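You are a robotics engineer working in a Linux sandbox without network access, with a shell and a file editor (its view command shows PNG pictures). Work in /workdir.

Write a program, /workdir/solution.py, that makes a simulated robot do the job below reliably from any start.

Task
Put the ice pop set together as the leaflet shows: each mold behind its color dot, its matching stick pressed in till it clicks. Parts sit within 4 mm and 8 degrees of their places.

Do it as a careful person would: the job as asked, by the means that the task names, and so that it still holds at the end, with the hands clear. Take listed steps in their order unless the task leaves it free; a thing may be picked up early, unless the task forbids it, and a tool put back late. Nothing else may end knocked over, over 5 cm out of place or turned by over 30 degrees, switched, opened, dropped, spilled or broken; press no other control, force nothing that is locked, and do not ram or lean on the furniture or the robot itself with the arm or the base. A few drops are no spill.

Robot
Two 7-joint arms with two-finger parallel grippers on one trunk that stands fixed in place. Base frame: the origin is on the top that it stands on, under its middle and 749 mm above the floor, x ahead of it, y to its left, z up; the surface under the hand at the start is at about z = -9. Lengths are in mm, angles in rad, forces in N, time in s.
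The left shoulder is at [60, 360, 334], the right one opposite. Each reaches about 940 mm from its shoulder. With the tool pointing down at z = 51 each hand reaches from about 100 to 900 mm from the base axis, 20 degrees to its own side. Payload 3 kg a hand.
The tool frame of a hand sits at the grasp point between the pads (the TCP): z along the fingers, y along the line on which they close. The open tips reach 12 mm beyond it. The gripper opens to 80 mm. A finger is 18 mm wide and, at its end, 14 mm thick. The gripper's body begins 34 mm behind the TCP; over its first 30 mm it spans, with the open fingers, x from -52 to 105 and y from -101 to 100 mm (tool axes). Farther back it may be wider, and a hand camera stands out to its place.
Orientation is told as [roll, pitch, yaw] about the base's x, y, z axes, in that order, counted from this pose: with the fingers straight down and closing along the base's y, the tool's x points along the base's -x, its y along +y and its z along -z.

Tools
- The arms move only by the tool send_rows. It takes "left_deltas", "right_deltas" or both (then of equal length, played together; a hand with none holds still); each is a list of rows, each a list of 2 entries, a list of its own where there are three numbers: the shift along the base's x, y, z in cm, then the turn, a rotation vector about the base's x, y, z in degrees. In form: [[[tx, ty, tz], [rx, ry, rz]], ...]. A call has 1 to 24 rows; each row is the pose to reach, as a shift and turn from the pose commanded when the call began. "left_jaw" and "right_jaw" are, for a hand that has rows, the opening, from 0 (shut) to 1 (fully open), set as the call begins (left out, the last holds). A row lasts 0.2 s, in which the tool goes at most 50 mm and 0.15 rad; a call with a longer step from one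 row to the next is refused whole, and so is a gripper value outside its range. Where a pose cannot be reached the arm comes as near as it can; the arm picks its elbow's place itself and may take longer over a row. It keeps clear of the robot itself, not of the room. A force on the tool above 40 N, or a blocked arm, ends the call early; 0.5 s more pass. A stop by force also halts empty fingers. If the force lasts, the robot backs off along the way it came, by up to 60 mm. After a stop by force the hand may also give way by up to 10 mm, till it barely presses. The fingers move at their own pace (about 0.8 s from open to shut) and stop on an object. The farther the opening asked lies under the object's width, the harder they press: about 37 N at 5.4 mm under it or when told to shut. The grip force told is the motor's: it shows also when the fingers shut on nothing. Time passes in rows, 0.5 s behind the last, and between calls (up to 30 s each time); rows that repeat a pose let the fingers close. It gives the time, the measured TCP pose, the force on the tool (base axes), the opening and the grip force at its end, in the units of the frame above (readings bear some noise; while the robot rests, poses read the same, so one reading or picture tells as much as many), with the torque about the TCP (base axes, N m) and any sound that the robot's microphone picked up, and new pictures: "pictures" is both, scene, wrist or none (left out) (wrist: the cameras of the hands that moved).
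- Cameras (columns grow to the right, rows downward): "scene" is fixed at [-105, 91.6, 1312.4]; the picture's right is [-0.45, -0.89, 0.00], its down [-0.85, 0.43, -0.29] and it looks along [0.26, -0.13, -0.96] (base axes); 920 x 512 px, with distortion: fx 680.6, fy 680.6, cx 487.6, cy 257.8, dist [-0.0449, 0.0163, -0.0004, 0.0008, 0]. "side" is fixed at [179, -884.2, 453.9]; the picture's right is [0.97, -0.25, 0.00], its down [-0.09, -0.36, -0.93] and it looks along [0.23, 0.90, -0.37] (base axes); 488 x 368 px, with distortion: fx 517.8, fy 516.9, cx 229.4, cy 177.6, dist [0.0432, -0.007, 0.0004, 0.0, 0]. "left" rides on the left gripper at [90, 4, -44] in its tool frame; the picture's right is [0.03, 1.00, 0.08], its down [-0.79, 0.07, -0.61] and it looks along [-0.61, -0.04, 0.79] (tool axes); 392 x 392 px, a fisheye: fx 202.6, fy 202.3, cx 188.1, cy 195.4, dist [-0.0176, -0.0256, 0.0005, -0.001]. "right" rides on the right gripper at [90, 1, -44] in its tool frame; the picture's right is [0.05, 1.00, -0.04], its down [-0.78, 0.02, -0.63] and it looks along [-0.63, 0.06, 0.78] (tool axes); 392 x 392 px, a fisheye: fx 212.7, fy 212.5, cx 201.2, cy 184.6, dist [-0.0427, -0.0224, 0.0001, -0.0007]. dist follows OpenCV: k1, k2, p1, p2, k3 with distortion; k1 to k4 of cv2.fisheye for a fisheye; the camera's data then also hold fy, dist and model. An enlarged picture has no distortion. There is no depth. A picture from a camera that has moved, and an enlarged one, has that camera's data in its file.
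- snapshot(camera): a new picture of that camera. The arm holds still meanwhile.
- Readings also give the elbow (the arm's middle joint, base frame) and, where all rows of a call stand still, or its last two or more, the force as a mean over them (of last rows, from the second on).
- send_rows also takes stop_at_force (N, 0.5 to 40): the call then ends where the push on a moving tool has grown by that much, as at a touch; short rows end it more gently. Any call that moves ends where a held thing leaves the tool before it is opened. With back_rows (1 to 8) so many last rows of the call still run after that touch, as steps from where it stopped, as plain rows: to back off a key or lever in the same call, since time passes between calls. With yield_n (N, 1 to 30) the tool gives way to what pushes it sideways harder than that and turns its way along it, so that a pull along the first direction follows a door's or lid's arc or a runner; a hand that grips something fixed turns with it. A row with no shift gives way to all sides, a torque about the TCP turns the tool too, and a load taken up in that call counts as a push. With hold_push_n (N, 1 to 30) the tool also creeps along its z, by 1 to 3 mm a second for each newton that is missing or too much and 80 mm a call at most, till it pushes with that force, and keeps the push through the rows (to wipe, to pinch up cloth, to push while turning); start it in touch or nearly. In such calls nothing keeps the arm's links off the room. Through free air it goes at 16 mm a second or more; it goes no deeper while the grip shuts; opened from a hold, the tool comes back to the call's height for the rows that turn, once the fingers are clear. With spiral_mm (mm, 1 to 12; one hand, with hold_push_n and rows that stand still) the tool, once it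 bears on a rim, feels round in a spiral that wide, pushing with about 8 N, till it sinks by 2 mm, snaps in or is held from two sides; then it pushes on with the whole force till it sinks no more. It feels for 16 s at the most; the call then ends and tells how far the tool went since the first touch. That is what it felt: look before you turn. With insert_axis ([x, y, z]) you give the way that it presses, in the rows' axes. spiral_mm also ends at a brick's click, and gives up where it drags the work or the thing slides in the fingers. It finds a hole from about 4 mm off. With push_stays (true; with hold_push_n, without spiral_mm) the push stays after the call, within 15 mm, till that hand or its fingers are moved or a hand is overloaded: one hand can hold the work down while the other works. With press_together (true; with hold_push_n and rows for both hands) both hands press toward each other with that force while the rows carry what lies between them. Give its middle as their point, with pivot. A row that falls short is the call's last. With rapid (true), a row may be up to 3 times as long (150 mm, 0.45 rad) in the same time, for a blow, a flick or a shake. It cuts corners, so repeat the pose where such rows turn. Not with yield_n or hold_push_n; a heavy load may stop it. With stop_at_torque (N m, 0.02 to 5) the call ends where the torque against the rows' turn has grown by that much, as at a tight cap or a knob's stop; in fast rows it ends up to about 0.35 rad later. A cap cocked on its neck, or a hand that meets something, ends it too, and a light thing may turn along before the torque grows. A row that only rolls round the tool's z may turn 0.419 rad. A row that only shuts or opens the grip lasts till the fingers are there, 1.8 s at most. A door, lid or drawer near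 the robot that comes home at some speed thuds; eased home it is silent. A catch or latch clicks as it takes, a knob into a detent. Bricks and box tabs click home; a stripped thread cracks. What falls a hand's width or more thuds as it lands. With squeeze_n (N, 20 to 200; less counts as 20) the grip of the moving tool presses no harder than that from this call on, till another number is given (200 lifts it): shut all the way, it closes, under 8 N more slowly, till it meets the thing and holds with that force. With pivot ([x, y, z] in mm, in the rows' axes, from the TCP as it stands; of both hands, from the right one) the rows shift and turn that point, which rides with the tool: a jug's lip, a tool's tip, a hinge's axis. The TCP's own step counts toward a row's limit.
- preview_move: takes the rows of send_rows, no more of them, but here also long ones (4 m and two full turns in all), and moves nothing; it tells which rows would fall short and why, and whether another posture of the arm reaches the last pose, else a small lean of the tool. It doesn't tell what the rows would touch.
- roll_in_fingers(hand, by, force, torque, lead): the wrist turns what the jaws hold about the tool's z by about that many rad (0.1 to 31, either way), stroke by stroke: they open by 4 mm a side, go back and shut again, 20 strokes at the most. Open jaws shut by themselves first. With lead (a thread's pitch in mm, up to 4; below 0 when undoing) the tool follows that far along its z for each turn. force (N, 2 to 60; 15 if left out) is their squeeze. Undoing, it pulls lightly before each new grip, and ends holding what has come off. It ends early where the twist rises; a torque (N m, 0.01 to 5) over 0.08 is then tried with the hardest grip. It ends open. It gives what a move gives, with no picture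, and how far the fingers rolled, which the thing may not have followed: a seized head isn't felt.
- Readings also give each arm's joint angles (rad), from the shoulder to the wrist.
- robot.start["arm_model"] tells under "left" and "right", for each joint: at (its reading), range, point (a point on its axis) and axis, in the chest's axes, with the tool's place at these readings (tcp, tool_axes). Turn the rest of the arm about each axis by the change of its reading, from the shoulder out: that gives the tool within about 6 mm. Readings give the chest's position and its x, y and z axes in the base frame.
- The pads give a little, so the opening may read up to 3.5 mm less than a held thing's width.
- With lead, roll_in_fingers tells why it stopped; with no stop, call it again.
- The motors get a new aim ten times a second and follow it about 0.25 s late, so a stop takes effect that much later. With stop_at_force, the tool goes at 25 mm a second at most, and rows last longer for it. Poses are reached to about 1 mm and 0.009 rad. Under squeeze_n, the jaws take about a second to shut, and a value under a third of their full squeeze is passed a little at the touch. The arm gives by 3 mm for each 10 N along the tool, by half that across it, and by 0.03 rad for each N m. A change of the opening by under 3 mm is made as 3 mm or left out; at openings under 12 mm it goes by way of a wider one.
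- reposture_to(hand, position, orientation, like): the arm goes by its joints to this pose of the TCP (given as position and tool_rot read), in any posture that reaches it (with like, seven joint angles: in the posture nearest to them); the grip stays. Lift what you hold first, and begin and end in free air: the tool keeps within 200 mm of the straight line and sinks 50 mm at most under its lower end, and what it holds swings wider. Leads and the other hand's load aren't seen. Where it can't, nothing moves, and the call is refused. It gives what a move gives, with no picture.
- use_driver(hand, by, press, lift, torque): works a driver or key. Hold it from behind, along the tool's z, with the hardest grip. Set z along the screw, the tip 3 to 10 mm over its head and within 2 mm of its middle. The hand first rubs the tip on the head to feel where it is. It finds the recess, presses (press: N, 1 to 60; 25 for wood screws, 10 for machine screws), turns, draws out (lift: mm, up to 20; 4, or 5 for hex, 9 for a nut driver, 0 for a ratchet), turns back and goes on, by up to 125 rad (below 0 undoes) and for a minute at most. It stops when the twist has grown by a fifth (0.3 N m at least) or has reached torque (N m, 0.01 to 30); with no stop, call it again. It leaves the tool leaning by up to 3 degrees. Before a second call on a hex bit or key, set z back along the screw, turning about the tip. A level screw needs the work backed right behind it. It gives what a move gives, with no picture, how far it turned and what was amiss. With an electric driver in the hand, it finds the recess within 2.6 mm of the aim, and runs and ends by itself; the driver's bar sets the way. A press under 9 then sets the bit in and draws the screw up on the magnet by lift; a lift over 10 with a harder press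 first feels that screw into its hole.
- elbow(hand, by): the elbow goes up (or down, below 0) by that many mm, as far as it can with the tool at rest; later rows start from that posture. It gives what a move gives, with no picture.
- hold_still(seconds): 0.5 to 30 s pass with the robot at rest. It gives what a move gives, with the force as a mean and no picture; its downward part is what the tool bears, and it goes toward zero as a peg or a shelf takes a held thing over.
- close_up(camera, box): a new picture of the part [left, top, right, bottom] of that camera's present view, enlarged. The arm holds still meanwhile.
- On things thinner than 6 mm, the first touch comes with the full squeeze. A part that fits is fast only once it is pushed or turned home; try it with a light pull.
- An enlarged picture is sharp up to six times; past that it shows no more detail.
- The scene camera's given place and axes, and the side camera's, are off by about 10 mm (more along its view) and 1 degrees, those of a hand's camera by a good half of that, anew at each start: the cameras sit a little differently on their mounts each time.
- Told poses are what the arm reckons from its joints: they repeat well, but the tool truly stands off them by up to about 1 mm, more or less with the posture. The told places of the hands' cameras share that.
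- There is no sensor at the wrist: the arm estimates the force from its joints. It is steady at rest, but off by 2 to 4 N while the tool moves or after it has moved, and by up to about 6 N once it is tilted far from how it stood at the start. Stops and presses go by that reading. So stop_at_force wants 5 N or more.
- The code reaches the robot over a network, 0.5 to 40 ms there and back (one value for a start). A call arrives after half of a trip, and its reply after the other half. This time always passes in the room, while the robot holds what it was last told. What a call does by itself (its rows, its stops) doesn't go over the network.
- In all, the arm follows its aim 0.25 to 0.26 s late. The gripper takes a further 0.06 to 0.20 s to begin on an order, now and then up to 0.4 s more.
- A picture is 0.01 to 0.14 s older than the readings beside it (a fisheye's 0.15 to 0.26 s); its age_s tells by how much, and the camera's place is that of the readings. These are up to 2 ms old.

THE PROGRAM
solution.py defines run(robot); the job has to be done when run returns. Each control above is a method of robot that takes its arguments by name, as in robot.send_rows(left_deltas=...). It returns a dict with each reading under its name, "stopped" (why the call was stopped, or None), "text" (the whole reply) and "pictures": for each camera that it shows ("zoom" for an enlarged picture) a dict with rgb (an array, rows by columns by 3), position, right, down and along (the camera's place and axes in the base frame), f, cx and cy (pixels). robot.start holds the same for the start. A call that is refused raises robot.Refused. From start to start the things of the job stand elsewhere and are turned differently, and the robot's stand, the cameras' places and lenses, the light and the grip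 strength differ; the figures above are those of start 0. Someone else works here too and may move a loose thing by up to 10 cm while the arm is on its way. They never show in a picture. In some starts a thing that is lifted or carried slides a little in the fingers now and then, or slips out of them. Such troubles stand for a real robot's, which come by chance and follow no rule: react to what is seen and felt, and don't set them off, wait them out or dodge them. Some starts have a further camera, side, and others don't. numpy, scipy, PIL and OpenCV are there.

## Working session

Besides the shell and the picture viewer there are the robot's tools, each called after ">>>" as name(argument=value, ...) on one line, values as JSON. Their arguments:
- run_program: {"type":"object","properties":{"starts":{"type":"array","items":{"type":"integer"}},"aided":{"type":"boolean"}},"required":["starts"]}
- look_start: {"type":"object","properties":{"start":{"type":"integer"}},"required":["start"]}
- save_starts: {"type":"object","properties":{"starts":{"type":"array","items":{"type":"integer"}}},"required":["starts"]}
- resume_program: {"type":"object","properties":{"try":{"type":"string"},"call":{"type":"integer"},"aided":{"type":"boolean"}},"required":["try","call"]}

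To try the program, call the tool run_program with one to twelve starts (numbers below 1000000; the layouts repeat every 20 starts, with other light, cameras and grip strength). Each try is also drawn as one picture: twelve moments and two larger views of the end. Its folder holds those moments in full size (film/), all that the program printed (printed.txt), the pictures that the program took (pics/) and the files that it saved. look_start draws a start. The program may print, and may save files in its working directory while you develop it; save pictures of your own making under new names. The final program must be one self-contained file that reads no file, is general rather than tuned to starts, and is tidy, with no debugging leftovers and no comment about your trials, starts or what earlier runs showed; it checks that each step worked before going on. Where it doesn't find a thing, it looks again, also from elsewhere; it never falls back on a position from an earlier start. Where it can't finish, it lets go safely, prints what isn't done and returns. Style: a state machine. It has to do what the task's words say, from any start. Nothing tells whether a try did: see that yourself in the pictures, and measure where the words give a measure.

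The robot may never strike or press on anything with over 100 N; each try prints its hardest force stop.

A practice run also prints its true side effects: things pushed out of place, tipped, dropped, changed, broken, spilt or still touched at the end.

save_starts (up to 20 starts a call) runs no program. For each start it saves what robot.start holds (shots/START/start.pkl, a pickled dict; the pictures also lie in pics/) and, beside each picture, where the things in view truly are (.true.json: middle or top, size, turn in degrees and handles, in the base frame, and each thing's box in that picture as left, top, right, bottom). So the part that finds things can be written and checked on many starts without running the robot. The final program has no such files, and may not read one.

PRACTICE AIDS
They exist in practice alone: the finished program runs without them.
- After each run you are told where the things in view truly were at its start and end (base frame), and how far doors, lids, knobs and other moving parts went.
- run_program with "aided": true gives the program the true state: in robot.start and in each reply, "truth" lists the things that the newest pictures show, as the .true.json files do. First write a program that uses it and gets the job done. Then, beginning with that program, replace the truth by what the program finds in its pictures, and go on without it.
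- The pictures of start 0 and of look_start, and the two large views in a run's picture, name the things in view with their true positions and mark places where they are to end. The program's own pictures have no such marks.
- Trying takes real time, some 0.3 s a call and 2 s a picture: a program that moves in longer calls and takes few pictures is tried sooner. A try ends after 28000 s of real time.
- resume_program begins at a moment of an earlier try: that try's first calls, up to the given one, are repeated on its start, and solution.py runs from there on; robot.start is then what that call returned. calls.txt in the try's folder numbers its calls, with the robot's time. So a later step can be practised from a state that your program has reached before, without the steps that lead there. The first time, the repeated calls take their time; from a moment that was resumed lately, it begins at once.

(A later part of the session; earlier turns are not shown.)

```bash
cd /workdir/dev/src; cat d_view.py e_stand.py f_parts.py
```

```text
# ---------------------------------------------------------------- pictures

def told_camera(picture):
    return pose(np.column_stack([picture["right"], picture["down"], picture["along"]]), picture["position"])


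def raw_pixels(lens, local):
    """Where points given in a camera's frame fall in its plain picture."""
    radius = np.maximum(norm(local[:, :2], axis=1), 1e-9)
    angle = np.minimum(np.arctan2(radius, local[:, 2]), 1.1)
    ideal = angle if lens.get("model") == "fisheye" else np.tan(angle)
    k1, k2 = lens.get("dist", (0, 0))[:2]
    bent = ideal * (1 + k1 * ideal ** 2 + k2 * ideal ** 4)
    return local[:, :2] * (lens["f"] * bent / radius)[:, None] + (lens["cx"], lens["cy"])


def sample(image, pixels):
    """Values of an image at a 2-D array of pixel positions."""
    return cv2.remap(image, pixels.astype(np.float32), None, cv2.INTER_LINEAR, borderMode=cv2.BORDER_REPLICATE)


def ramp(values, low, high):
    return np.clip((values - low) / (high - low), 0, 1)


def hue_gap(hue, other):
    return abs((hue - other + 180) % 360 - 180)


class View:
    """An enlarged picture with its camera's pose, and the bits of the robot that may be in the way."""

    def __init__(self, name, picture, camera, white, blinds):
        self.rgb = (picture["rgb"] / white).astype(np.float32)
        self.hsv = cv2.cvtColor(cv2.GaussianBlur(self.rgb, (0, 0), 0.8), cv2.COLOR_RGB2HSV)
        self.focal, self.middle = picture["f"], np.array([picture["cx"], picture["cy"]])
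        self.name, self.camera, self.blinds = name, camera, blinds

    @property
    def eye(self):
        return self.camera[:3, 3]

    def depth(self, points):
        return np.maximum((points - self.eye) @ self.camera[:3, 2], 1.0)

    def pixels(self, points):
        across = (points - self.eye) @ self.camera[:3, :2]
        return self.focal * across / self.depth(points)[..., None] + self.middle

    def covers(self, pixels, border=2):
        return ((pixels >= border) & (pixels < np.array(self.rgb.shape[1::-1]) - 1 - border)).all(-1)

    def rays(self, pixels):
        return (pixels - self.middle) / self.focal @ self.camera[:3, :2].T + self.camera[:3, 2]

    def on_level(self, pixels, z):
        rays = self.rays(pixels)
        return self.eye + rays * (z - self.eye[2]) / rays[..., 2:]

    def tint(self, hue, leeway):
        """How strongly each pixel has this hue."""
        hues, saturation, value = np.moveaxis(self.hsv, 2, 0)
        return saturation * ramp(hue_gap(hues, hue), 2.2 * leeway, leeway) * ramp(value, 2, 12)

    def paleness(self):
        return -np.minimum(self.hsv[..., 1], 0.35)


# ---------------------------------------------------------------- finding the stand

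def find_dots(view, centre, reach):
    """Round color dots on white, on the level of `centre` and within reach of it: places, hues, whites."""
    pitch = 0.5
    span = np.arange(-reach, reach, pitch)
    places = (grid(span, span, [0]) + centre).reshape(len(span), len(span), 3)
    pixels = view.pixels(places)
    top = cv2.GaussianBlur(sample(view.rgb, pixels), (0, 0), 1.0) + 1
    white = cv2.morphologyEx(top, cv2.MORPH_CLOSE, np.ones((33, 33), np.uint8))
    ink = (1 - (top / white).min(2)) * view.covers(pixels)
    _, labels, stats, middles = cv2.connectedComponentsWithStats((ink > 0.36).astype(np.uint8))
    radius, half = DOT_RADIUS / pitch, 18
    offsets = np.moveaxis(np.mgrid[-half:half + 1, -half:half + 1], 0, 2)
    dots = []
    for label in np.nonzero(abs(np.log(stats[:, 4] / (np.pi * radius ** 2) + 1e-9)) < 0.6)[0]:
        column, row = np.round(middles[label]).astype(int)
        window = np.s_[max(row - half, 0):row + half + 1, max(column - half, 0):column + half + 1]
        if ink[window].shape != offsets.shape[:2] or not view.covers(pixels[window], 0).all():
            continue
        own = np.sqrt(stats[label, 4] / np.pi)
        away = norm(offsets + (row, column) - middles[label, ::-1], axis=2)
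        paper = np.median(top[window][(away > own + 2) & (away < own + 5)], axis=0)
        tint = np.median(top[window][away < 0.6 * own], axis=0) / paper
        hue, saturation, _ = cv2.cvtColor(tint[None, None].astype(np.float32), cv2.COLOR_RGB2HSV)[0, 0]
        if (labels[window][away < own] == label).mean() < 0.9 or saturation < 0.3:
            continue
        weight = ramp(ink[window] / (1 - tint.min()), 0.25, 0.75) * (away < own + 3)
        dots.append((np.tensordot(weight, places[window]) / weight.sum(), hue, paper))
    return [np.array(column) for column in zip(*dots)] if dots else [np.zeros((0, 3)), np.zeros(0), np.zeros((0, 3))]


def lay_over(model, seen):
    """The level pose and the scale that bring model points onto seen ones."""
    a, b = [(p - p.mean(0)) @ (1, 1j, 0) for p in (model, seen)]
    factor = np.vdot(a, b) / np.vdot(a, a)
    frame = turn(Z, np.degrees(np.angle(factor)))
    return shift(*(seen.mean(0) - carry(frame, model.mean(0) * abs(factor)))) @ frame, abs(factor)


@dataclass
class Sighting:
    """The stand's dots in one view, in the order of its slots."""
    view: View
    slots: np.ndarray
    places: np.ndarray
    hues: np.ndarray
    white: np.ndarray

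    def __post_init__(self):
        self.pixels = self.view.pixels(self.places)


def sight_stand(view, centre, reach, hues=None):
    """Finds the stand's pattern of dots.  With their hues known, four of the six will do."""
    places, seen_hues, whites = find_dots(view, centre, reach)
    best, best_score = None, -np.inf
    for pair in itertools.permutations(range(len(places)), 2):
        for slots in ([0, 1], [1, 2], [3, 4], [4, 5]):
            frame, scale = lay_over(DOTS[slots], places[list(pair)])
            if not 0.8 < scale < 1.2:
                continue
            gaps = norm(carry(frame, DOTS * scale)[:, None] - places, axis=2)
            nearest, found = gaps.argmin(1), gaps.min(1) < 5
            if hues is not None:
                found &= hue_gap(seen_hues[nearest], hues) < 20
            if found.sum() < (6 if hues is None else 4):
                continue
            nearest = nearest[found]
            white = np.median(whites[nearest], axis=0)
            plate = sample(view.rgb, view.pixels(carry(frame, PLATE_SPOTS * scale))[None])[0]
            score = found.sum() - np.minimum(abs(np.log((plate + 1) / white)).max(1), 0.5).mean()
            if score > best_score:
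                best_score = score
                best = Sighting(view, np.nonzero(found)[0], places[nearest], seen_hues[nearest], white / white.mean())
    return best


def name_colors(hues):
    names = list(HUES)
    _, order = linear_sum_assignment(hue_gap(hues[:, None], np.array([HUES[name] for name in names])) ** 2)
    return [names[k] for k in order]


def calibrate(shots, stand, scale):
    """Adjusts camera mounts, joint offsets and the stand together so that all sightings agree.

    A shot is (camera's name, the arm's twists or None, sighting).
    """
    cameras = ("scene",) + HANDS
    spread = np.r_[8, 8, 15, [0.015] * 3, ([4] * 3 + [0.008] * 3) * 2, [0.0012] * 14]

    def unpack(x):
        errors = x[5:] * spread
        return (stand @ flat_pose(*x[:4]), scale + x[4] / 100,
                dict(zip(cameras, map(nudge, errors[:18].reshape(3, 6)))), dict(zip(HANDS, errors[18:].reshape(2, 7))))

    def misses(x):
        frame, size, mounts, offsets = unpack(x)
        out = []
        for name, twists, seen in shots:
            camera = seen.view.camera @ mounts[name]
            if twists is not None:
                camera = nudge(twists @ offsets[name]) @ camera
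            local = carry(inv(camera) @ frame, DOTS[seen.slots] * size)
            out.append(local[:, :2] - (seen.pixels - seen.view.middle) / seen.view.focal * local[:, 2:])
        return np.concatenate(out).ravel()

    x = least_squares(lambda x: np.r_[misses(x) / 0.08, x[5:]], np.zeros(5 + len(spread))).x
    return *unpack(x), np.sqrt(np.mean(misses(x) ** 2))


# ---------------------------------------------------------------- finding the parts

def outline(view, pieces, count=160):
    """Points on the visible silhouette of convex pieces, and their outward normals in the picture."""
    polygons = []
    for piece in pieces:
        pixels = view.pixels(piece)
        order = cv2.convexHull(pixels.astype(np.float32), returnPoints=False)[:, 0]
        order = np.r_[order, order[0]]
        edges = np.diff(pixels[order], axis=0)
        run = np.r_[0, np.cumsum(norm(edges, axis=1))]
        polygons.append((piece[order], pixels[order[1:]], unit(edges[:, ::-1] * (1, -1)), run))
    spacing = sum(polygon[3][-1] for polygon in polygons) / count
    points, normals = [], []
    for own, (loop, _, outward, run) in enumerate(polygons):
        at = np.arange(spacing / 2, run[-1], spacing)
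        spots = np.column_stack([np.interp(at, run, loop[:, axis]) for axis in range(3)])
        pixels = view.pixels(spots)
        keep = np.ones(len(at), bool)
        for other, (_, rim, facing_out, _) in enumerate(polygons):
            if other != own:
                keep &= (pixels @ facing_out.T > (rim * facing_out).sum(1)).any(1)
        points.append(spots[keep])
        normals.append(outward[np.searchsorted(run, at) - 1][keep])
    return np.concatenate(points), np.concatenate(normals)


@dataclass
class Sight:
    """A view, an image of it in which one thing is bright, and boxes of what may hide the thing or blend with it."""
    view: View
    image: np.ndarray
    screens: np.ndarray
    alike: np.ndarray


def edge_misses(sight, pieces, reach):
    """Along the silhouette: its points, the way out, how far off the image's edge lies (mm) and how sharp it is."""
    view = sight.view
    points, normals = outline(view, pieces)
    pixels = view.pixels(points)
    shown = (view.covers(pixels, 4) & ~hidden(view.eye, points, joined([view.blinds, sight.screens]))
             & ~hidden(view.eye, 3 * points - 2 * view.eye, sight.alike))
    points, normals, pixels = points[shown], normals[shown], pixels[shown]
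    if not shown.any():
        return points, points, np.zeros(0), np.zeros(0)
    grain = view.depth(points) / view.focal
    pitch = np.maximum(reach / 8 / grain, 0.7)

    def across(image, steps):
        return sample(image, pixels[:, None] + (normals * pitch[:, None])[:, None] * steps[..., None])

    profile = across(sight.image, np.arange(-10.5, 11))
    means = (profile[:, :-2] + profile[:, 1:-1] + profile[:, 2:]) / 3
    drop = means[:, :-3] - means[:, 3:]
    steps = np.arange(-8, 9)
    best = (drop * (1 - 0.5 * (steps / 8) ** 2)).argmax(1)
    # The edge lies where the colors of its two sides are mixed half and half.
    place = steps[best]
    for _ in range(2):
        colors = across(view.rgb, place[:, None] + np.arange(-4.5, 5))
        colors -= colors[:, -2:].mean(1, keepdims=True)
        contrast = colors[:, :2].mean(1, keepdims=True)
        shares = (colors[:, 2:-2] * contrast).sum(2) / ((contrast ** 2).sum(2) + 1)
        place = place + np.clip(shares, 0, 1).sum(1) - 3
    slant = (normals * (pixels - view.middle)).sum(1, keepdims=True) / view.focal
    outward = np.hstack([normals, -slant]) @ view.camera[:3, :3].T
    return points, outward, place * pitch * grain, drop[np.arange(len(best)), best]


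def fit(shape, guess, sights, frame, spread, reach=10.0):
    """Refines a pose till the silhouette meets the edges.  Gives the pose and the share of the silhouette that does.

    `spread` tells how far the pose may shift and turn along the axes of `frame`.
    """
    moved, spread, support = np.zeros(6), np.array(spread), 0.0
    grain = max(sight.view.depth(guess[:3, 3]) / sight.view.focal for sight in sights)
    for span in np.r_[reach, np.geomspace(reach, 2, 8)]:
        place = frame @ nudge(moved) @ inv(frame) @ guess
        pieces = [carry(place, piece) for piece in shape.pieces]
        points, outward, misses, sharpness = map(np.concatenate, zip(*(edge_misses(s, pieces, span) for s in sights)))
        if len(points) < 15:
            return guess, 0.0
        outward = outward @ frame[:3, :3]
        effect = np.hstack([outward, np.cross(carry(inv(frame), points) - moved[:3], outward)])
        step = np.zeros(6)
        for slack in (span, span / 2, span / 2.5):
            weights = 0.5 * ramp(sharpness, 0.04, 0.25) / (1 + ((misses - effect @ step) / slack) ** 2) ** 2
            step = np.linalg.solve(effect.T @ (effect * weights[:, None]) + np.diag(spread ** -2.0),
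                                   effect.T @ (weights * misses) - moved / spread ** 2)
        moved += step
        support = np.mean(ramp(abs(misses - effect @ step) - grain / 2, 1.5, 0.5) * ramp(sharpness, 0.03, 0.1))
    return frame @ nudge(moved) @ inv(frame) @ guess, support


PATCH_PITCH, PATCH_SIZE = 2.0, 80


@dataclass
class Patch:
    """A patch of color as it falls on a level plane from the camera's eye, cut out round its middle."""
    eye: np.ndarray
    middle: np.ndarray
    mask: np.ndarray

    def match(self, pieces):
        """How well the pieces' silhouette covers the patch, and the shift that lays it there."""
        flats = [self.eye + (piece - self.eye) * (self.middle - self.eye)[2] / (piece - self.eye)[:, 2:]
                 for piece in pieces]
        canvas = np.zeros_like(self.mask)
        for flat in flats:
            cells = (flat - self.middle)[:, 1::-1] / PATCH_PITCH + (PATCH_SIZE - 1) / 2
            cv2.fillConvexPoly(canvas, cv2.convexHull(np.round(cells).astype(np.int32)), 1.0)
        moments = cv2.moments(canvas + 1e-6)
        centre = np.array([moments["m10"], moments["m01"]]) / moments["m00"]
        canvas = cv2.getRectSubPix(canvas, canvas.shape, centre)
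        offset = ((PATCH_SIZE - 1) / 2 - centre[::-1]) * PATCH_PITCH
        return np.minimum(canvas, self.mask).sum() / np.maximum(canvas, self.mask).sum(), offset


def find_patches(sight, centre, reach, decoys):
    """The sharply bounded patches of about a part's size within reach of `centre`, but for those on the decoys."""
    view = sight.view
    span = np.arange(-reach, reach, PATCH_PITCH)
    pixels = view.pixels((grid(span, span, [0]) + centre).reshape(len(span), len(span), 3))
    top = sample(sight.image, pixels) * view.covers(pixels)
    for points in (corners([decoy]) for decoy in decoys):
        rays = points - view.eye
        flat = view.eye + rays * (centre - view.eye)[2] / np.minimum(rays[:, 2:], -20)
        cv2.fillConvexPoly(top, cv2.convexHull(np.int32((flat - centre + reach)[:, 1::-1] / PATCH_PITCH)), 0.0)
    window = np.ones((3, 3), np.uint8)
    contrast = cv2.morphologyEx(top, cv2.MORPH_GRADIENT, window)
    found = []
    for level in (0.15, 0.3, 0.45, 0.57, 0.67, 0.75, 0.82):
        solid = ndimage.binary_fill_holes(top > level).astype(np.uint8)
        count, labels, stats, middles = cv2.connectedComponentsWithStats(solid, connectivity=4)
        rims = solid > cv2.erode(solid, window)
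        for label in range(1, count):
            area = stats[label, 4] * PATCH_PITCH ** 2
            if 500 < area < 9000 and np.mean(top[labels == label] > level) > 0.6:
                sharpness = np.percentile(contrast[rims & (labels == label)], 25)
                middle = centre + np.r_[middles[label, ::-1] * PATCH_PITCH - reach, 0]
                if sharpness > 0.12:
                    mask = cv2.getRectSubPix((labels == label).astype(np.float32), (PATCH_SIZE,) * 2, middles[label])
                    found.append((sharpness, Patch(view.eye, middle, mask)))
    patches = []
    for _, patch in sorted(found, key=lambda entry: -entry[0]):
        if not any(norm(patch.middle - other.middle) < 4 and 0.75 < patch.mask.sum() / other.mask.sum() < 1.33
                   for other in patches):
            patches.append(patch)
    return patches[:6]


def crossing(patches):
    """The point nearest to the sight lines of the patches, and how far off the worst of them passes."""
    across = [np.eye(3) - np.outer(*[unit(patch.middle - patch.eye)] * 2) for patch in patches]
    point = np.linalg.lstsq(sum(across), sum(a @ patch.eye for a, patch in zip(across, patches)), rcond=None)[0]
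    return point, max(norm(a @ (point - patch.eye)) for a, patch in zip(across, patches))


def guess_poses(shape, patches, table):
    """(Score, pose) for each way that a part could lie to make these patches, one for each view."""
    guesses = []
    for rest, yaw in itertools.product(shape.rests, range(0, 360, 15)):
        place = flat_pose(0, 0, table, yaw) @ rest
        middle = carry(place, shape.middle)
        if len(patches) > 1:
            spot = crossing(patches)[0]
        else:
            ray = patches[0].middle - patches[0].eye
            spot = patches[0].eye + ray * (middle - patches[0].eye)[2] / ray[2]
        place = shift(*(spot - middle)) @ place
        scores, offsets = zip(*(patch.match([carry(place, piece) for piece in shape.pieces]) for patch in patches))
        guesses.append((np.mean(scores), shift(*np.mean(offsets, axis=0)) @ place))
    return guesses


def find_panel(view, rim, guess, reach, swivel, stretch=0.0):
    """The level pose and scale of a flat four-cornered panel that is paler than what lies round it, and its score."""
    sides = np.roll(rim, -1, 0) - rim
    spots = (rim + np.linspace(0.08, 0.92, 14)[:, None, None] * sides).reshape(-1, 3)
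    outward = np.tile(unit(np.roll(sides, 1, 0)), (14, 1))
    radius = norm(sides, axis=1).max() / 2
    image = view.paleness()
    best = (-np.inf, guess, 1.0)
    spans = reach, np.radians(swivel) * radius, stretch * radius
    for pitch in (12, 5, 2):
        _, start, size = best
        shifts, turns, growths = (pitch * np.arange(-(span // pitch), span // pitch + 1) for span in spans)
        shifts = grid(shifts, shifts, [0])
        blurred = cv2.GaussianBlur(image, (0, 0), pitch / 4 * view.focal / view.depth(start[:3, 3]))
        for arc, growth in itertools.product(turns, growths):
            frame, scale = start @ turn(Z, np.degrees(arc / radius)), size + growth / radius
            inner, outer = (view.pixels(carry(frame, spots * scale + way * outward) + shifts[:, None])
                            for way in (-pitch, pitch))
            steps = np.clip((sample(blurred, inner) - sample(blurred, outer)) / 0.15, -1, 1)
            scores = (steps * view.covers(outer)).mean(1)
            if scores.max() > best[0]:
                best = scores.max(), shift(*shifts[scores.argmax()]) @ frame, scale
        spans = [min(span, 1.3 * pitch) for span in spans]
        best = (best[0] if pitch == 2 else -np.inf), *best[1:]
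    return best
```

```bash
cd /workdir/dev/src; cat g_table.py h_rig.py
```

```text
# ---------------------------------------------------------------- what is known of the table

@dataclass(eq=False)
class Grasp:
    """The tool's pose in a part's frame.  With a top grasp the part can be set in; a plain one is square to it."""
    tool: np.ndarray
    width: float
    opening: float
    cost: float
    top: bool
    plain: bool


def list_grasps(tops, sides, scale):
    """Grasps from the top and from the sides.  A site is (closing axis, height, width, cost), the best one first."""
    grasps = []
    kinds = (True, tops, (180, 165, 195, 150, 210), (0,), (16, 8)), (False, sides, range(90, 450, 15), (1, 4, 7, 10, 12), (13, 7))
    for top, sites, angles, backs, spares in kinds:
        for site, degrees, back, spare, way in itertools.product(sites, angles, backs, spares, (1, -1)):
            closing, height, width, cost = site
            along = carry(turn(closing, degrees), Z)
            tool = facing(along, way * np.cross(closing, along), height * scale * Z - back * along)
            plain = site is sites[0] and degrees % 180 == angles[0] % 180 and (back, spare) == (backs[0], spares[0])
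            if back < 8 or width > 20:
                grasps.append(Grasp(tool, width * scale, width * scale + spare, cost + (back / 9) ** 4 + 8 / spare, top, plain))
    return grasps


def mold_grasps(scale):
    sides = [(X, -54, 42.4, 0.0), (X, -44, 43.0, 0.3), (X, -66, 41.7, 0.5), (X, -26, 44.1, 0.8),
             (Y, -54, 21.1, 0.0), (Y, -44, 21.8, 0.3), (Y, -70, 20.0, 0.5)]
    return list_grasps([(Y, -5, 29.5, 0.0)], sides, scale)


def stick_grasps(scale):
    sides = [(X, -24, 12.4, 0.0), (X, -36, 12.4, 0.5), (X, 22, 21.8, 0.3),
             (Y, -24, 2.8, 0.2), (Y, -36, 2.8, 0.7), (Y, 22, 12.2, 0.3)]
    return list_grasps([(Y, 19, 12.2, 0.0), (X, 19, 21.8, 2.0)], sides, scale)


def nearest_way_round(place, like):
    """A part looks the same after half a turn about its length."""
    return place if like is None or place[:3, 0] @ like[:3, 0] > 0 else place @ turn(Z, 180)


@dataclass(eq=False)
class Part:
    color: str
    kind: str
    slot: int
    shape: Shape
    grasps: list
    pose: np.ndarray = None
    last_seen: np.ndarray = None
    home: np.ndarray = None
    placed: bool = False
    clicked: bool = False
    setbacks: int = 0
    mirages: list = field(default_factory=list)  # where it seemed to be from afar, but wasn't
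    failed: list = field(default_factory=list)  # (hand, grasp) of the picks that went wrong

    def __str__(self):
        return f"{self.color} {self.kind}"

    @property
    def step(self):
        """The leaflet's order: molds before sticks, the back row before the front row."""
        return self.kind == "stick", self.slot // 3

    @property
    def middle(self):
        return carry(self.pose, self.shape.middle)


class Table:
    """The poses of the things as last seen.  A part that is held or lost has none."""

    def __init__(self, stand, scale, colors):
        self.stand, self.scale = stand, scale
        self.level = stand[2, 3] - STAND_HEIGHT * scale
        self.stand_shape = stand_shape(scale)
        self.leaflet = self.tray = joined([])
        kinds = [("mold", mold_shape(scale), mold_grasps(scale)), ("stick", stick_shape(scale), stick_grasps(scale))]
        self.parts = [Part(color, kind, slot, shape, grasps)
                      for kind, shape, grasps in kinds for slot, color in enumerate(colors)]

    def twin(self, part):
        return next(other for other in self.parts if other.slot == part.slot and other is not part)

    def seat(self, part):
        """Where the part belongs: a mold in its slot, a stick in its mold."""
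        twin = self.twin(part)
        if part.kind == "stick" and twin.placed:
            return twin.pose
        return self.stand @ shift(*(SLOTS[part.slot] + SEAT_HEIGHT * Z) * self.scale)

    def in_its_mold(self, part, place):
        offset = inv(self.seat(part)) @ place
        return part.kind == "stick" and norm(offset[:2, 3]) < 22 and abs(offset[2, 3]) < 40 and offset[2, 2] > 0.85

    def note(self, part, place):
        part.pose = place
        part.last_seen = part.middle
        standing = place[2, 2] > 0.98 and abs(place[2, 3] - self.level - part.shape.rests[0][2, 3]) < 8
        if part.kind == "stick" and standing:
            if part.home is not None and apart(part.home, place)[0] > 12:
                self.move_board(nearest_way_round(place, part.home) @ inv(part.home))
            part.home = place

    def move_board(self, move):
        for part in self.parts:
            if part.home is not None:
                part.home = move @ part.home

    def note_stand(self, place):
        """What sits in the stand goes along with it."""
        place = flat_pose(*place[:2, 3], self.stand[2, 3], np.degrees(spin(place)[2]))
        riders = [part for part in self.parts if part.placed or part.pose is not None and self.in_its_mold(part, part.pose)]
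        for part in riders:
            self.note(part, place @ inv(self.stand) @ part.pose)
        self.stand = place

    def note_tray(self, frame, scale):
        x, y, z = TRAY_RIM[2] * scale - Z
        walls = [box(way * np.array([x - 8, x]), y, (0, z)) for way in (1, -1)]
        walls += [box(x, way * np.array([y - 8, y]), (0, z)) for way in (1, -1)]
        self.tray = put(frame, np.array([*walls, box(x, y, (0, 2))]))

    def board(self):
        """The sticks' board, as a box round the places where they stood."""
        homes = [part.home[:2, 3] for part in self.parts if part.home is not None]
        if not homes:
            return joined([])
        middle, size, degrees = cv2.minAreaRect(np.float32(homes))
        x, y = np.array(size) / 2 + 42 * self.scale
        return put(flat_pose(*middle, self.level, degrees), box(x, y, (0, BOARD_HEIGHT * self.scale)))[None]

    def part_boxes(self, but=()):
        return joined(put(part.pose, part.shape.boxes)
                      for part in self.parts if part.pose is not None and part not in but)

    def stand_box(self):
        return put(self.stand, box(108 * self.scale, 64.4 * self.scale, (-STAND_HEIGHT * self.scale, 0)))[None]

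    def screens(self, but=()):
        """What may hide a part."""
        return joined([self.part_boxes(but), self.stand_box(), self.board(), self.leaflet])

    def obstacles(self, but=()):
        return joined([self.screens(but), self.tray, [box(1500, 1500, (self.level - 100, self.level))]])


# ---------------------------------------------------------------- driving the robot

class Setback(Exception):
    """A step didn't work out; the text says how."""


class Rig:
    """The robot's controls in terms of calibrated poses."""

    def __init__(self, robot):
        self.robot = robot
        self.reading = dict(robot.start)
        chest = pose(np.transpose(self.reading["chest axes"]), self.reading["chest position"])
        self.arms = {hand: Arm(self.reading["arm_model"][hand], chest, SIDE[hand]) for hand in HANDS}
        self.lenses = {name: self.reading["pictures"].get(name) or robot.snapshot(camera=name)["pictures"][name]
                       for name in ("scene",) + HANDS}
        self.aims = {hand: self.told_tool(hand) for hand in HANDS}
        self.brackets = {hand: inv(self.aims[hand]) @ told_camera(self.lenses[hand]) for hand in HANDS}
        side = [picture["position"] for name, picture in self.reading["pictures"].items() if name == "side"]
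        self.fixtures = joined([MAST, *([capsule(top, top - 900 * Z, 60)] for top in side)])
        self.clicks = 0
        self.forget_calibration()

    def forget_calibration(self):
        self.mounts = {name: np.eye(4) for name in self.lenses}
        self.whites = {name: np.ones(3) for name in self.lenses}
        self.offsets = {hand: np.zeros(7) for hand in HANDS}

    def posture(self, hand):
        return np.array(self.reading[hand + "_joint angles"])

    def gap(self, hand):
        return self.reading[hand + "_finger_gap"]

    def force(self, hand):
        return np.array(self.reading[hand + "_wrist_force"])

    def told_tool(self, hand):
        axes = Rotation.from_euler("xyz", self.reading[hand + "_tool_rot"]).as_matrix()
        return pose(axes, self.reading[hand + "_position"]) @ DOWN

    def twists(self, hand, posture=None):
        return self.arms[hand].twists((self.posture(hand) if posture is None else posture)[None])[0][0]

    def sag(self, hand, posture=None):
        """What turns a told pose of this arm into the true one."""
        return nudge(self.twists(hand, posture) @ self.offsets[hand])

    def tool(self, hand):
        return self.sag(hand) @ self.told_tool(hand)

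    def camera(self, name, told=None):
        if name not in HANDS:
            return told_camera(self.lenses[name]) @ self.mounts[name]
        told = self.told_tool(name) @ self.brackets[name] if told is None else told
        return self.sag(name) @ told @ self.mounts[name]

    def look(self, name, points, margin=0.0):
        """An enlarged picture of the points and a margin round them."""
        lens = self.lenses[name]
        local = carry(inv(self.camera(name)), points).reshape(-1, 1, 3) + margin * np.array([X, -X, Y, -Y])
        pixels = raw_pixels(lens, local.reshape(-1, 3))
        size = np.array(lens["rgb"].shape[1::-1])
        low = np.clip(pixels.min(0), 0, size - 30)
        high = np.clip(pixels.max(0), low + 30, size)
        picture = self.robot.close_up(camera=name, box=[int(v) for v in (*low, *high)])["pictures"]["zoom"]
        blinds = joined(put(self.tool(hand), joined([finger_boxes(self.gap(hand)), PALM, *[HAND_CAMERA] * (hand != name)]))
                        for hand in HANDS)
        return View(name, picture, self.camera(name, told_camera(picture)), self.whites[name], blinds)

    def note(self, hand, aim, reply):
        self.reading.update(reply)
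        heard = " ".join(line for line in reply["text"].splitlines() if line.startswith("heard"))
        self.clicks += "snap" in heard or "click" in heard
        reached = not reply["stopped"] and "out of reach" not in reply["text"]
        self.aims[hand] = aim if reached else self.told_tool(hand)
        return reached

    def rows(self, hand, aim, pace):
        travel = (aim - self.aims[hand])[:3, 3]
        swing = np.degrees(spin(aim @ inv(self.aims[hand])))
        count = int(np.clip(np.ceil(max(norm(travel) / pace, norm(swing) / 7)), 1, 18))
        return [[(travel * k / count / 10).tolist(), (swing * k / count).tolist()] for k in range(1, count + 1)]

    def slide(self, hand, goal, pace=30.0, rest=0, **options):
        """Moves the tool straight to a pose, by `pace` a row, and rests there.  Tells whether it got there."""
        aim = inv(self.sag(hand)) @ goal
        rows = self.rows(hand, aim, pace)
        return self.note(hand, aim, self.robot.send_rows(**{hand + "_deltas": rows + rows[-1:] * rest}, **options))

    def aim(self, hand):
        return self.sag(hand) @ self.aims[hand]

    def settle(self, hand):
        self.slide(hand, self.aim(hand), rest=1)

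    def open(self, hand, gap):
        self.slide(hand, self.aim(hand), rest=2, **{hand + "_jaw": min(gap / FULL_GAP, 1.0)})

    def shut(self, hand, squeeze):
        self.slide(hand, self.aim(hand), rest=4, squeeze_n=squeeze, **{hand + "_jaw": 0.0})

    def swing(self, hand, goal, posture):
        """Moves the arm by its joints to a pose.  Tells whether it got there."""
        aim = inv(self.sag(hand, posture)) @ goal
        angles = Rotation.from_matrix((aim @ DOWN)[:3, :3]).as_euler("xyz")
        return self.note(hand, aim, self.robot.reposture_to(
            hand=hand, position=aim[:3, 3].tolist(), orientation=angles.tolist(), like=posture.tolist()))
```

```bash
cd /workdir/dev/src; cat i_plan.py j_eyes.py
```

```text
# ---------------------------------------------------------------- planning and making moves

MARGIN, LIFT, HOVER = 15.0, 110.0, 125.0
ARM_GAP = 21.0  # what the robot keeps between its two arms
STEEP = -0.65  # at the table, the upward part of a tool's z is below this
HANDOVER, DETOUR = 3.0, 10.0  # the costs of changing hands, and of laying a part down to grasp it anew


@dataclass
class Hold:
    """A part in a hand; `held` is its pose in the tool's frame."""
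    hand: str
    part: Part
    grasp: Grasp
    held: np.ndarray

    @property
    def boxes(self):
        return put(self.held, self.part.shape.boxes)


def backed(tool, distances):
    return np.array([tool @ shift(z=-distance) for distance in distances])


def raised(tool, heights):
    return np.array([shift(z=height) @ tool for height in heights])


def pick_stroke(tool):
    return joined([backed(tool, (LIFT, 60, 25, 0)), raised(tool, (25, 60, LIFT))])


def tightness(room):
    return np.where(room > 0.5, 6 / (1 + abs(room)), np.inf)


def viewpoint(rig, hand, spot, axes, distance, squint):
    """The tool pose with these axes from which the camera sees the spot, `squint` degrees off the fingers' line."""
    return shift(*(spot - carry(axes, rig.brackets[hand][:3, 3] + carry(turn(Y, -squint), distance * Z)))) @ axes


def takeovers(part, tool, gap, top):
    """The plain top grasps, or side grasps, that leave room for another hand which holds the part like this."""
    giver = put(tool, hand_boxes(gap))[None]
    return [grasp for grasp in part.grasps if grasp.plain and grasp.top == top
            and clearance(giver, put(grasp.tool, hand_boxes(grasp.opening)))[0] > 5]


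def lying_rest(part, tool):
    """Of the ways that the part can lie on the table, the one in which this tool points down the most."""
    rests = [rest @ turn(Z, way) for rest in part.shape.rests if abs(rest[2, 2]) < 0.5 for way in (0, 180)]
    rest = min(rests, key=lambda rest: (rest @ tool)[2, 2])
    return shift(*-carry(rest, part.shape.middle) * (1, 1, 0)) @ rest


class Mover:
    """Finds postures and ways that keep clear of the things and of the robot, and moves the arms along them."""

    def __init__(self, rig, obstacles):
        self.rig, self.obstacles = rig, obstacles
        self.hold = None
        self.parked = {hand: joined([]) for hand in HANDS}
        self.random = np.random.default_rng(0)

    def riding(self, hand):
        load = [self.hold.boxes] if self.hold and self.hold.hand == hand else []
        return joined([hand_boxes(self.rig.gap(hand)), *load])

    def bulk(self, hand):
        return self.rig.arms[hand].bulk(self.rig.posture(hand)[None], self.riding(hand))[0]

    def around(self, hand, other_arm=None, but=()):
        """What this arm has to keep clear of.  Unless its boxes are given, the other arm is taken to be parked."""
        other = OTHER[hand]
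        other_arm = joined([self.rig.arms[other].column, self.parked[other] if other_arm is None else other_arm])
        return joined([self.obstacles(but), self.rig.fixtures, padded(other_arm, ARM_GAP)])

    def room(self, hand, postures, riding, obstacles):
        arm = self.rig.arms[hand]
        bulk = arm.bulk(postures, riding)
        return np.minimum(clearance(bulk, obstacles), clearance(bulk[:, 6:], arm.column))

    def hand_room(self, hand, tools, riding, obstacles):
        return clearance(put(tools[..., None, :, :], riding), joined([obstacles, self.rig.arms[hand].column]))

    def follow(self, hand, strokes, obstacles):
        """For each row of tool poses, the best postures that lead through it, and their cost (infinite if none)."""
        arm, strokes = self.rig.arms[hand], np.array(strokes)
        seeds = np.array([arm.seeds(stroke[0]) for stroke in strokes])
        goals = np.repeat(strokes, seeds.shape[1], axis=0)
        postures, chain, costs = seeds.reshape(-1, 7), [], 0.0
        for step in range(strokes.shape[1]):
            postures, reached = arm.solve(goals[:, step], postures, 0 if step else 30)
            room = self.room(hand, postures, joined([]), obstacles)
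            costs = np.maximum(costs, np.where(reached, arm.strain(postures) + tightness(room), np.inf))
            chain.append(postures)
        costs = costs + 0.03 * abs(chain[0] - self.rig.posture(hand)).sum(1)
        best = np.arange(len(strokes)) * seeds.shape[1] + costs.reshape(len(strokes), -1).argmin(1)
        return np.stack(chain, 1)[best], costs[best]

    def route(self, hand, goal):
        """Postures that lead to the goal's in free air: the shortest way through a random road map."""
        arm, riding = self.rig.arms[hand], self.riding(hand)
        obstacles = self.around(hand, self.bulk(OTHER[hand]))
        nodes = np.array([self.rig.posture(hand), goal])
        needed = np.minimum(self.room(hand, nodes, riding, obstacles) - 1, MARGIN)

        def free(i, j):
            postures = np.linspace(nodes[i], nodes[j], int(abs(nodes[i] - nodes[j]).max() / 0.04) + 3)
            from_ends = abs(postures[:, None] - nodes[:2]).max(2)
            return np.all(self.room(hand, postures, riding, obstacles)
                          >= np.minimum((needed + 40 * np.maximum(from_ends - 0.1, 0)).min(1), MARGIN))

        for scatter in (0.0, 0.15, 0.3, 0.6):
            extra = nodes[0] + np.clip(self.random.uniform(-0.2, 1.2, (60, 1)), 0, 1) * (goal - nodes[0])
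            extra = np.clip(extra + self.random.normal(0, scatter, extra.shape), arm.low + 0.15, arm.high - 0.15)
            nodes = np.concatenate([nodes, extra[self.room(hand, extra, riding, obstacles) > 25][:20 * bool(scatter)]])
            queue, visited = [(0.0, 0.0, [0])], set()
            while queue:
                _, length, way = heapq.heappop(queue)
                if way[-1] in visited or (len(way) > 1 and not free(*way[-2:])):
                    continue
                if way[-1] == 1:
                    return nodes[way]
                visited.add(way[-1])
                for node, leg in enumerate(norm(nodes - nodes[way[-1]], axis=1) + 0.3):
                    heapq.heappush(queue, (length + leg + norm(nodes[node] - goal), length + leg, way + [node]))
        raise Setback(f"the {hand} arm has no free way")

    def travel(self, hand, goal, posture):
        rig, arm = self.rig, self.rig.arms[hand]
        if within(goal, rig.tool(hand), 1.5, 1):
            return
        way = self.route(hand, posture)
        stops = [stop for start, end in zip(way, way[1:])
                 for stop in np.linspace(start, end, int(abs(end - start)[:6].max() / 1.1) + 2)[1:]]
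        for tool, stop in zip([*arm.tools(np.array(stops))[:-1], goal], stops):
            try:
                rig.swing(hand, tool, stop)
            except rig.robot.Refused:
                for via in (*arm.tools(np.linspace(rig.posture(hand), stop, 9)[1:-1]), tool):
                    if not rig.slide(hand, via, stop_at_force=12):
                        break
            if not within(tool, rig.tool(hand), 15, 8):
                raise Setback(f"the {hand} arm was stopped on its way")

    def go(self, hand, goals, other_arm=None):
        """Goes to the first of these tool poses that is free and within easy reach.  Tells whether there was one."""
        goals = np.array(goals)
        obstacles = self.around(hand, self.bulk(OTHER[hand]) if other_arm is None else other_arm)
        goals = goals[self.hand_room(hand, goals, self.riding(hand), obstacles) > MARGIN]
        for batch in (goals[first:first + 12] for first in range(0, len(goals), 12)):
            postures, costs = self.follow(hand, batch[:, None], obstacles)
            for goal, posture in zip(batch[costs < 2.5], postures[costs < 2.5, 0]):
                self.travel(hand, goal, posture)
                return True
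        return False

    def park(self, hand):
        spots = ((470, 600), (470, 520), (380, 520), (330, 440))
        if not self.go(hand, [flat_pose(x, SIDE[hand] * y, 350, SIDE[hand] * 30) @ DOWN for x, y in spots]):
            raise Setback(f"the {hand} arm has nowhere to wait")
        self.parked[hand] = self.bulk(hand)

    def watch(self, seat):
        """Brings the free hand to where its camera sees the held part and its seat from the side, if it can."""
        hand, tool = OTHER[self.hold.hand], self.rig.tool(self.hold.hand)
        points = corners(joined([put(tool, self.hold.boxes[:1]), put(seat, self.hold.part.shape.boxes[:1])]))
        screens = joined([self.obstacles(()), self.rig.fixtures, put(tool, joined([PALM, HAND_CAMERA]))])
        options = []
        for bearing, distance, slope, squint in grid(range(0, 360, 15), (310, 380, 460), (22, 34), (58, 40)):
            axes = turn(Z, bearing) @ turn(Y, slope + squint - 90) @ DOWN
            goal = viewpoint(self.rig, hand, points.mean(0), axes, distance, squint)
            eye = carry(goal, self.rig.brackets[hand][:3, 3])
            askew = 1 - abs(unit((eye - tool[:3, 3]) * (1, 1, 0)) @ tool[:3, 1])
            options.append((3 * askew + distance / 150 + 4 * hidden(eye, points, screens).mean(), goal))
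        self.rig.open(hand, FULL_GAP)
        working = joined(put(shift(z=-drop), padded(self.bulk(self.hold.hand), 10)) for drop in (0, HOVER / 2, HOVER))
        working = put(shift(z=seat[2, 3] + HOVER - (tool @ self.hold.held)[2, 3]), working)
        return self.go(hand, [goal for _, goal in sorted(options, key=lambda option: option[0])], working)

    def lowering(self, hand, tools, gap, height, but=()):
        """For lowering the tool from a height into each of these poses: the posture up there, and the cost."""
        strokes = np.array([raised(tool, (height, height / 2, 0)) for tool in tools])
        obstacles = self.around(hand, but=but)
        postures, costs = self.follow(hand, strokes, obstacles)
        return postures[:, 0], costs + tightness(self.hand_room(hand, strokes, hand_boxes(gap), obstacles).min(1))

    def setting_in(self, hand, part, grasp, seat):
        tools = [seat @ turn(Z, way) @ grasp.tool for way in (0, 180)]
        return self.lowering(hand, tools, grasp.width + 8, HOVER, [part])[1].min()

    def plan_pick(self, part, place, seat):
        """The best way to pick a part up for its seat: cost, hand, grasp and the posture a lift's length before."""
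        around, own = {hand: self.around(hand, but=[part]) for hand in HANDS}, put(place, part.shape.boxes)
        setting_in = functools.cache(lambda hand, grasp: self.setting_in(hand, part, grasp, seat))
        options = []
        for grasp in part.grasps:
            tool = place @ grasp.tool
            if tool[2, 2] > STEEP or clearance(put(tool, joined([PALM, HAND_CAMERA]))[None], own)[0] < 4:
                continue
            rooms = {hand: self.hand_room(hand, pick_stroke(tool), hand_boxes(grasp.opening), around[hand]).min()
                     for hand in HANDS}
            if np.isinf(tightness(max(rooms.values()))):
                continue
            takers = takeovers(part, grasp.tool, grasp.opening, top=True)
            detour = HANDOVER + DETOUR * (1 if (lying_rest(part, grasp.tool) @ grasp.tool)[2, 2] < STEEP else 2)
            for hand in HANDS:
                direct = (setting_in(hand, grasp) if grasp.top
                          else HANDOVER + setting_in(OTHER[hand], takers[0]) if takers else np.inf)
                failures = sum(hand == tried and within(grasp.tool, how.tool, 15, 10) for tried, how in part.failed)
                crossing_over = ramp(-SIDE[hand] * tool[1, 3], -100, 150)
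                options.append((grasp.cost + 6 * (1 + tool[2, 2]) + tightness(rooms[hand]) + min(direct, detour)
                                + 2 * crossing_over + 2 * failures ** 2, hand, grasp))
        options.sort(key=lambda option: option[0])
        best = np.inf, None, None, None
        while options and options[0][0] < best[0] - 0.5:
            hand = options[0][1]
            batch = [option for option in options if option[1] == hand][:12]
            options = [option for option in options if option not in batch]
            postures, costs = self.follow(hand, [pick_stroke(place @ grasp.tool) for _, _, grasp in batch], around[hand])
            costs += [cost for cost, _, _ in batch]
            if costs.min() < best[0]:
                best = costs.min(), hand, batch[costs.argmin()][2], postures[costs.argmin(), 0]
        return best

    def plan_handover(self, grasps):
        """Where the hands can meet: the part's pose, one of the grasps, and the postures of giver and waiting taker."""
        giver, taker = self.hold.hand, OTHER[self.hold.hand]
        giving = inv(self.hold.held)
        variants = grid((340, 410, 280), (0, 80, -80), (235, 300), (0, -30, -60, 25), (0, 25, -25), (0, 20, -20))
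        oddness = abs(variants - variants[0]) @ (1 / 70, 1 / 80, 1 / 65, 1 / 30, 1 / 25, 1 / 20)
        around = {hand: self.around(hand, joined([])) for hand in HANDS}
        for batch in np.array_split(variants[np.argsort(oddness)][:180], 15):
            options = []
            for grasp, (x, y, z, tip, yaw, roll) in itertools.product(grasps, batch):
                across = SIDE[giver] * (grasp.tool - giving)[:3, 2]
                up = 0.01 * grasp.tool[:3, 0] - (grasp.tool + giving)[:3, 2]
                level = inv(facing(up, np.cross(across, up), (grasp.tool + giving)[:3, 3] / 2))
                options.append((flat_pose(x, y, z, yaw) @ turn(X, roll) @ turn(Y, tip) @ level, grasp))
            strokes = {giver: np.array([backed(place @ giving, (0, 80)) for place, _ in options]),
                       taker: np.array([backed(place @ grasp.tool, (0, 70)) for place, grasp in options])}
            postures, bulks, costs = {}, {}, 0.0
            for hand in HANDS:
                postures[hand], efforts = self.follow(hand, strokes[hand], around[hand])
                room = self.hand_room(hand, strokes[hand], self.riding(hand), around[hand]).min(1)
                bulks[hand] = self.rig.arms[hand].bulk(postures[hand][:, 0], FLANGE)
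                costs = costs + efforts + tightness(room - MARGIN)
            for k in np.argsort(costs):
                if costs[k] < 4 and clearance(bulks[giver][k][None], bulks[taker][k])[0] > ARM_GAP + 5:
                    return *options[k], postures[giver][k, 0], postures[taker][k, 1]
        return None

    def plan_set_down(self, places, height):
        """Those poses that the held part can be lowered into from a height, best first, with the postures up there."""
        tools = np.array(places) @ inv(self.hold.held)
        postures, costs = self.lowering(self.hold.hand, tools, self.hold.grasp.width + 8, height)
        return [(places[k], postures[k]) for k in np.argsort(costs) if np.isfinite(costs[k])]

    def free_places(self, level):
        """Poses on open parts of the table in which the held part can lie with room for a hand."""
        shape, giving = self.hold.part.shape, inv(self.hold.held)
        rest = lying_rest(self.hold.part, giving)
        fixtures = joined([self.around(self.hold.hand), self.rig.arms[self.hold.hand].column])
        tall = fixtures[[corners([one])[:, 2].max() > level + 6 for one in fixtures]]
        draws = self.random.uniform((180, -440, level, 0), (580, 440, level, 360), (1500, 4))
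        places = np.array([flat_pose(*draw) for draw in draws]) @ rest
        hand = put(giving, hand_boxes(self.hold.grasp.width + 14))
        room = clearance(put(places[:, None], joined([hand, shape.boxes])), tall, enough=MARGIN)
        return places[np.argsort(-room, kind="stable")[:30]]


# ---------------------------------------------------------------- looking for things

# How far a fit may shift (mm) and turn (rad) a thing: on its support, in its slot, in the air, between the pads.
RESTING = (15, 15, 0.3, 0.005, 0.005, 0.4)
SLOTTED = (1, 1, 0.01, 1e-4, 1e-4, 0.03)
LOOSE = (15, 15, 15, 0.4, 0.4, 0.4)
PINCHED = (6, 0.7, 6, 0.06, 0.25, 0.03)


class Eyes:
    """Turns views into poses of the things on the table and in the hands."""

    def __init__(self, rig, table, hues):
        self.rig, self.table, self.hues = rig, table, hues

    def sight(self, view, part):
        twin, usual = self.table.twin(part), HUES[part.color]
        hue = usual + 0.4 * ((self.hues[view.name][part.slot] - usual + 180) % 360 - 180)
        leeway = 7 if part.color in ("red", "orange", "yellow") else 15
        return Sight(view, view.tint(hue, leeway), self.table.screens([part, twin]),
                     joined([]) if twin.pose is None else put(twin.pose, padded(twin.shape.boxes, 1.5)))

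    def refit(self, part, guess, views, spread=RESTING, reach=8.0):
        sights = [self.sight(view, part) for view in views]
        return fit(part.shape, guess, sights, shift(*carry(guess, part.shape.middle)), spread, reach)

    def search(self, part, views, centre, reach):
        """The pose of a part within reach of a spot, or None.  With one view it has to rest in a plain way."""
        sights = [self.sight(view, part) for view in views]
        centre = np.r_[centre[:2], self.table.level + 15]
        decoys = joined([self.table.leaflet, sights[0].alike])
        sets = itertools.product(*(find_patches(sight, centre, reach, decoys) for sight in sights))
        guesses = [guess for patches in sets if len(patches) == 1 or crossing(patches)[1] < 12
                   for guess in guess_poses(part.shape, patches, self.table.level)]
        best_score, best = 1.2, None
        for overlap, guess in sorted(guesses, key=lambda guess: -guess[0])[:6 * len(views)]:
            place, support = fit(part.shape, guess, sights, shift(*carry(guess, part.shape.middle)),
                                 *((RESTING, 6) if len(views) == 1 else (LOOSE, 10)))
            if overlap + support > best_score:
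                best_score, best = overlap + support, nearest_way_round(place, part.pose)
        return best

    def at_seat(self, part, views):
        """The pose of a part that is seen in or on its seat, or None."""
        place, support = self.refit(part, self.table.seat(part), views, LOOSE if len(views) > 1 else RESTING, 6)
        return place if support > 0.5 else None

    def measure_hold(self, hold, views):
        """Sees how the part sits in the fingers, and tells whether it is there.  One view can't tell its lean."""
        tool = self.rig.tool(hold.hand)
        sights = [self.sight(view, hold.part) for view in views]
        leans, spread = ((0, 15, -15, 30, -30), PINCHED) if len(views) > 1 else ((0,), (*PINCHED[:3], 0.02, 0.003, 0.02))
        best = None, 0.0
        for sunk, lean in itertools.product((0, 10), leans):
            guess = tool @ shift(*(-sunk * tool[2, :3] * (1, 0, 1))) @ turn(Y, lean) @ hold.held
            found = fit(hold.part.shape, guess, sights, tool, spread, 6)
            if found[1] > best[1] + 0.03:
                best = found
            if best[1] > 0.8:
                break
        if best[1] > 0.5:
            hold.held = inv(tool) @ best[0]
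        return best[1] > 0.5

    def refit_stand(self, view):
        """Corrects the stand's pose by its outline.  Tells whether the outline was where it is now thought to be."""
        table = self.table
        sight = Sight(view, view.paleness(), joined([table.part_boxes(), table.board()]), joined([]))
        place, support = fit(table.stand_shape, table.stand, [sight], table.stand, (8, 8, 0.1, 1e-3, 1e-3, 0.1))
        if support > 0.55:
            table.note_stand(place)
        return support > 0.55

    def find_stand(self, view):
        """Finds the stand after it may have been moved: by its dots, or else as a pale panel near where it was."""
        table = self.table
        seen = sight_stand(view, table.stand[:3, 3], 250, self.hues[view.name])
        if seen:
            table.note_stand(lay_over(DOTS[seen.slots], seen.places)[0])
            return True
        score, place, _ = find_panel(view, STAND_RIM * table.scale, table.stand, 130, 80)
        if score > 0.5:
            table.note_stand(place)
        return score > 0.5
```

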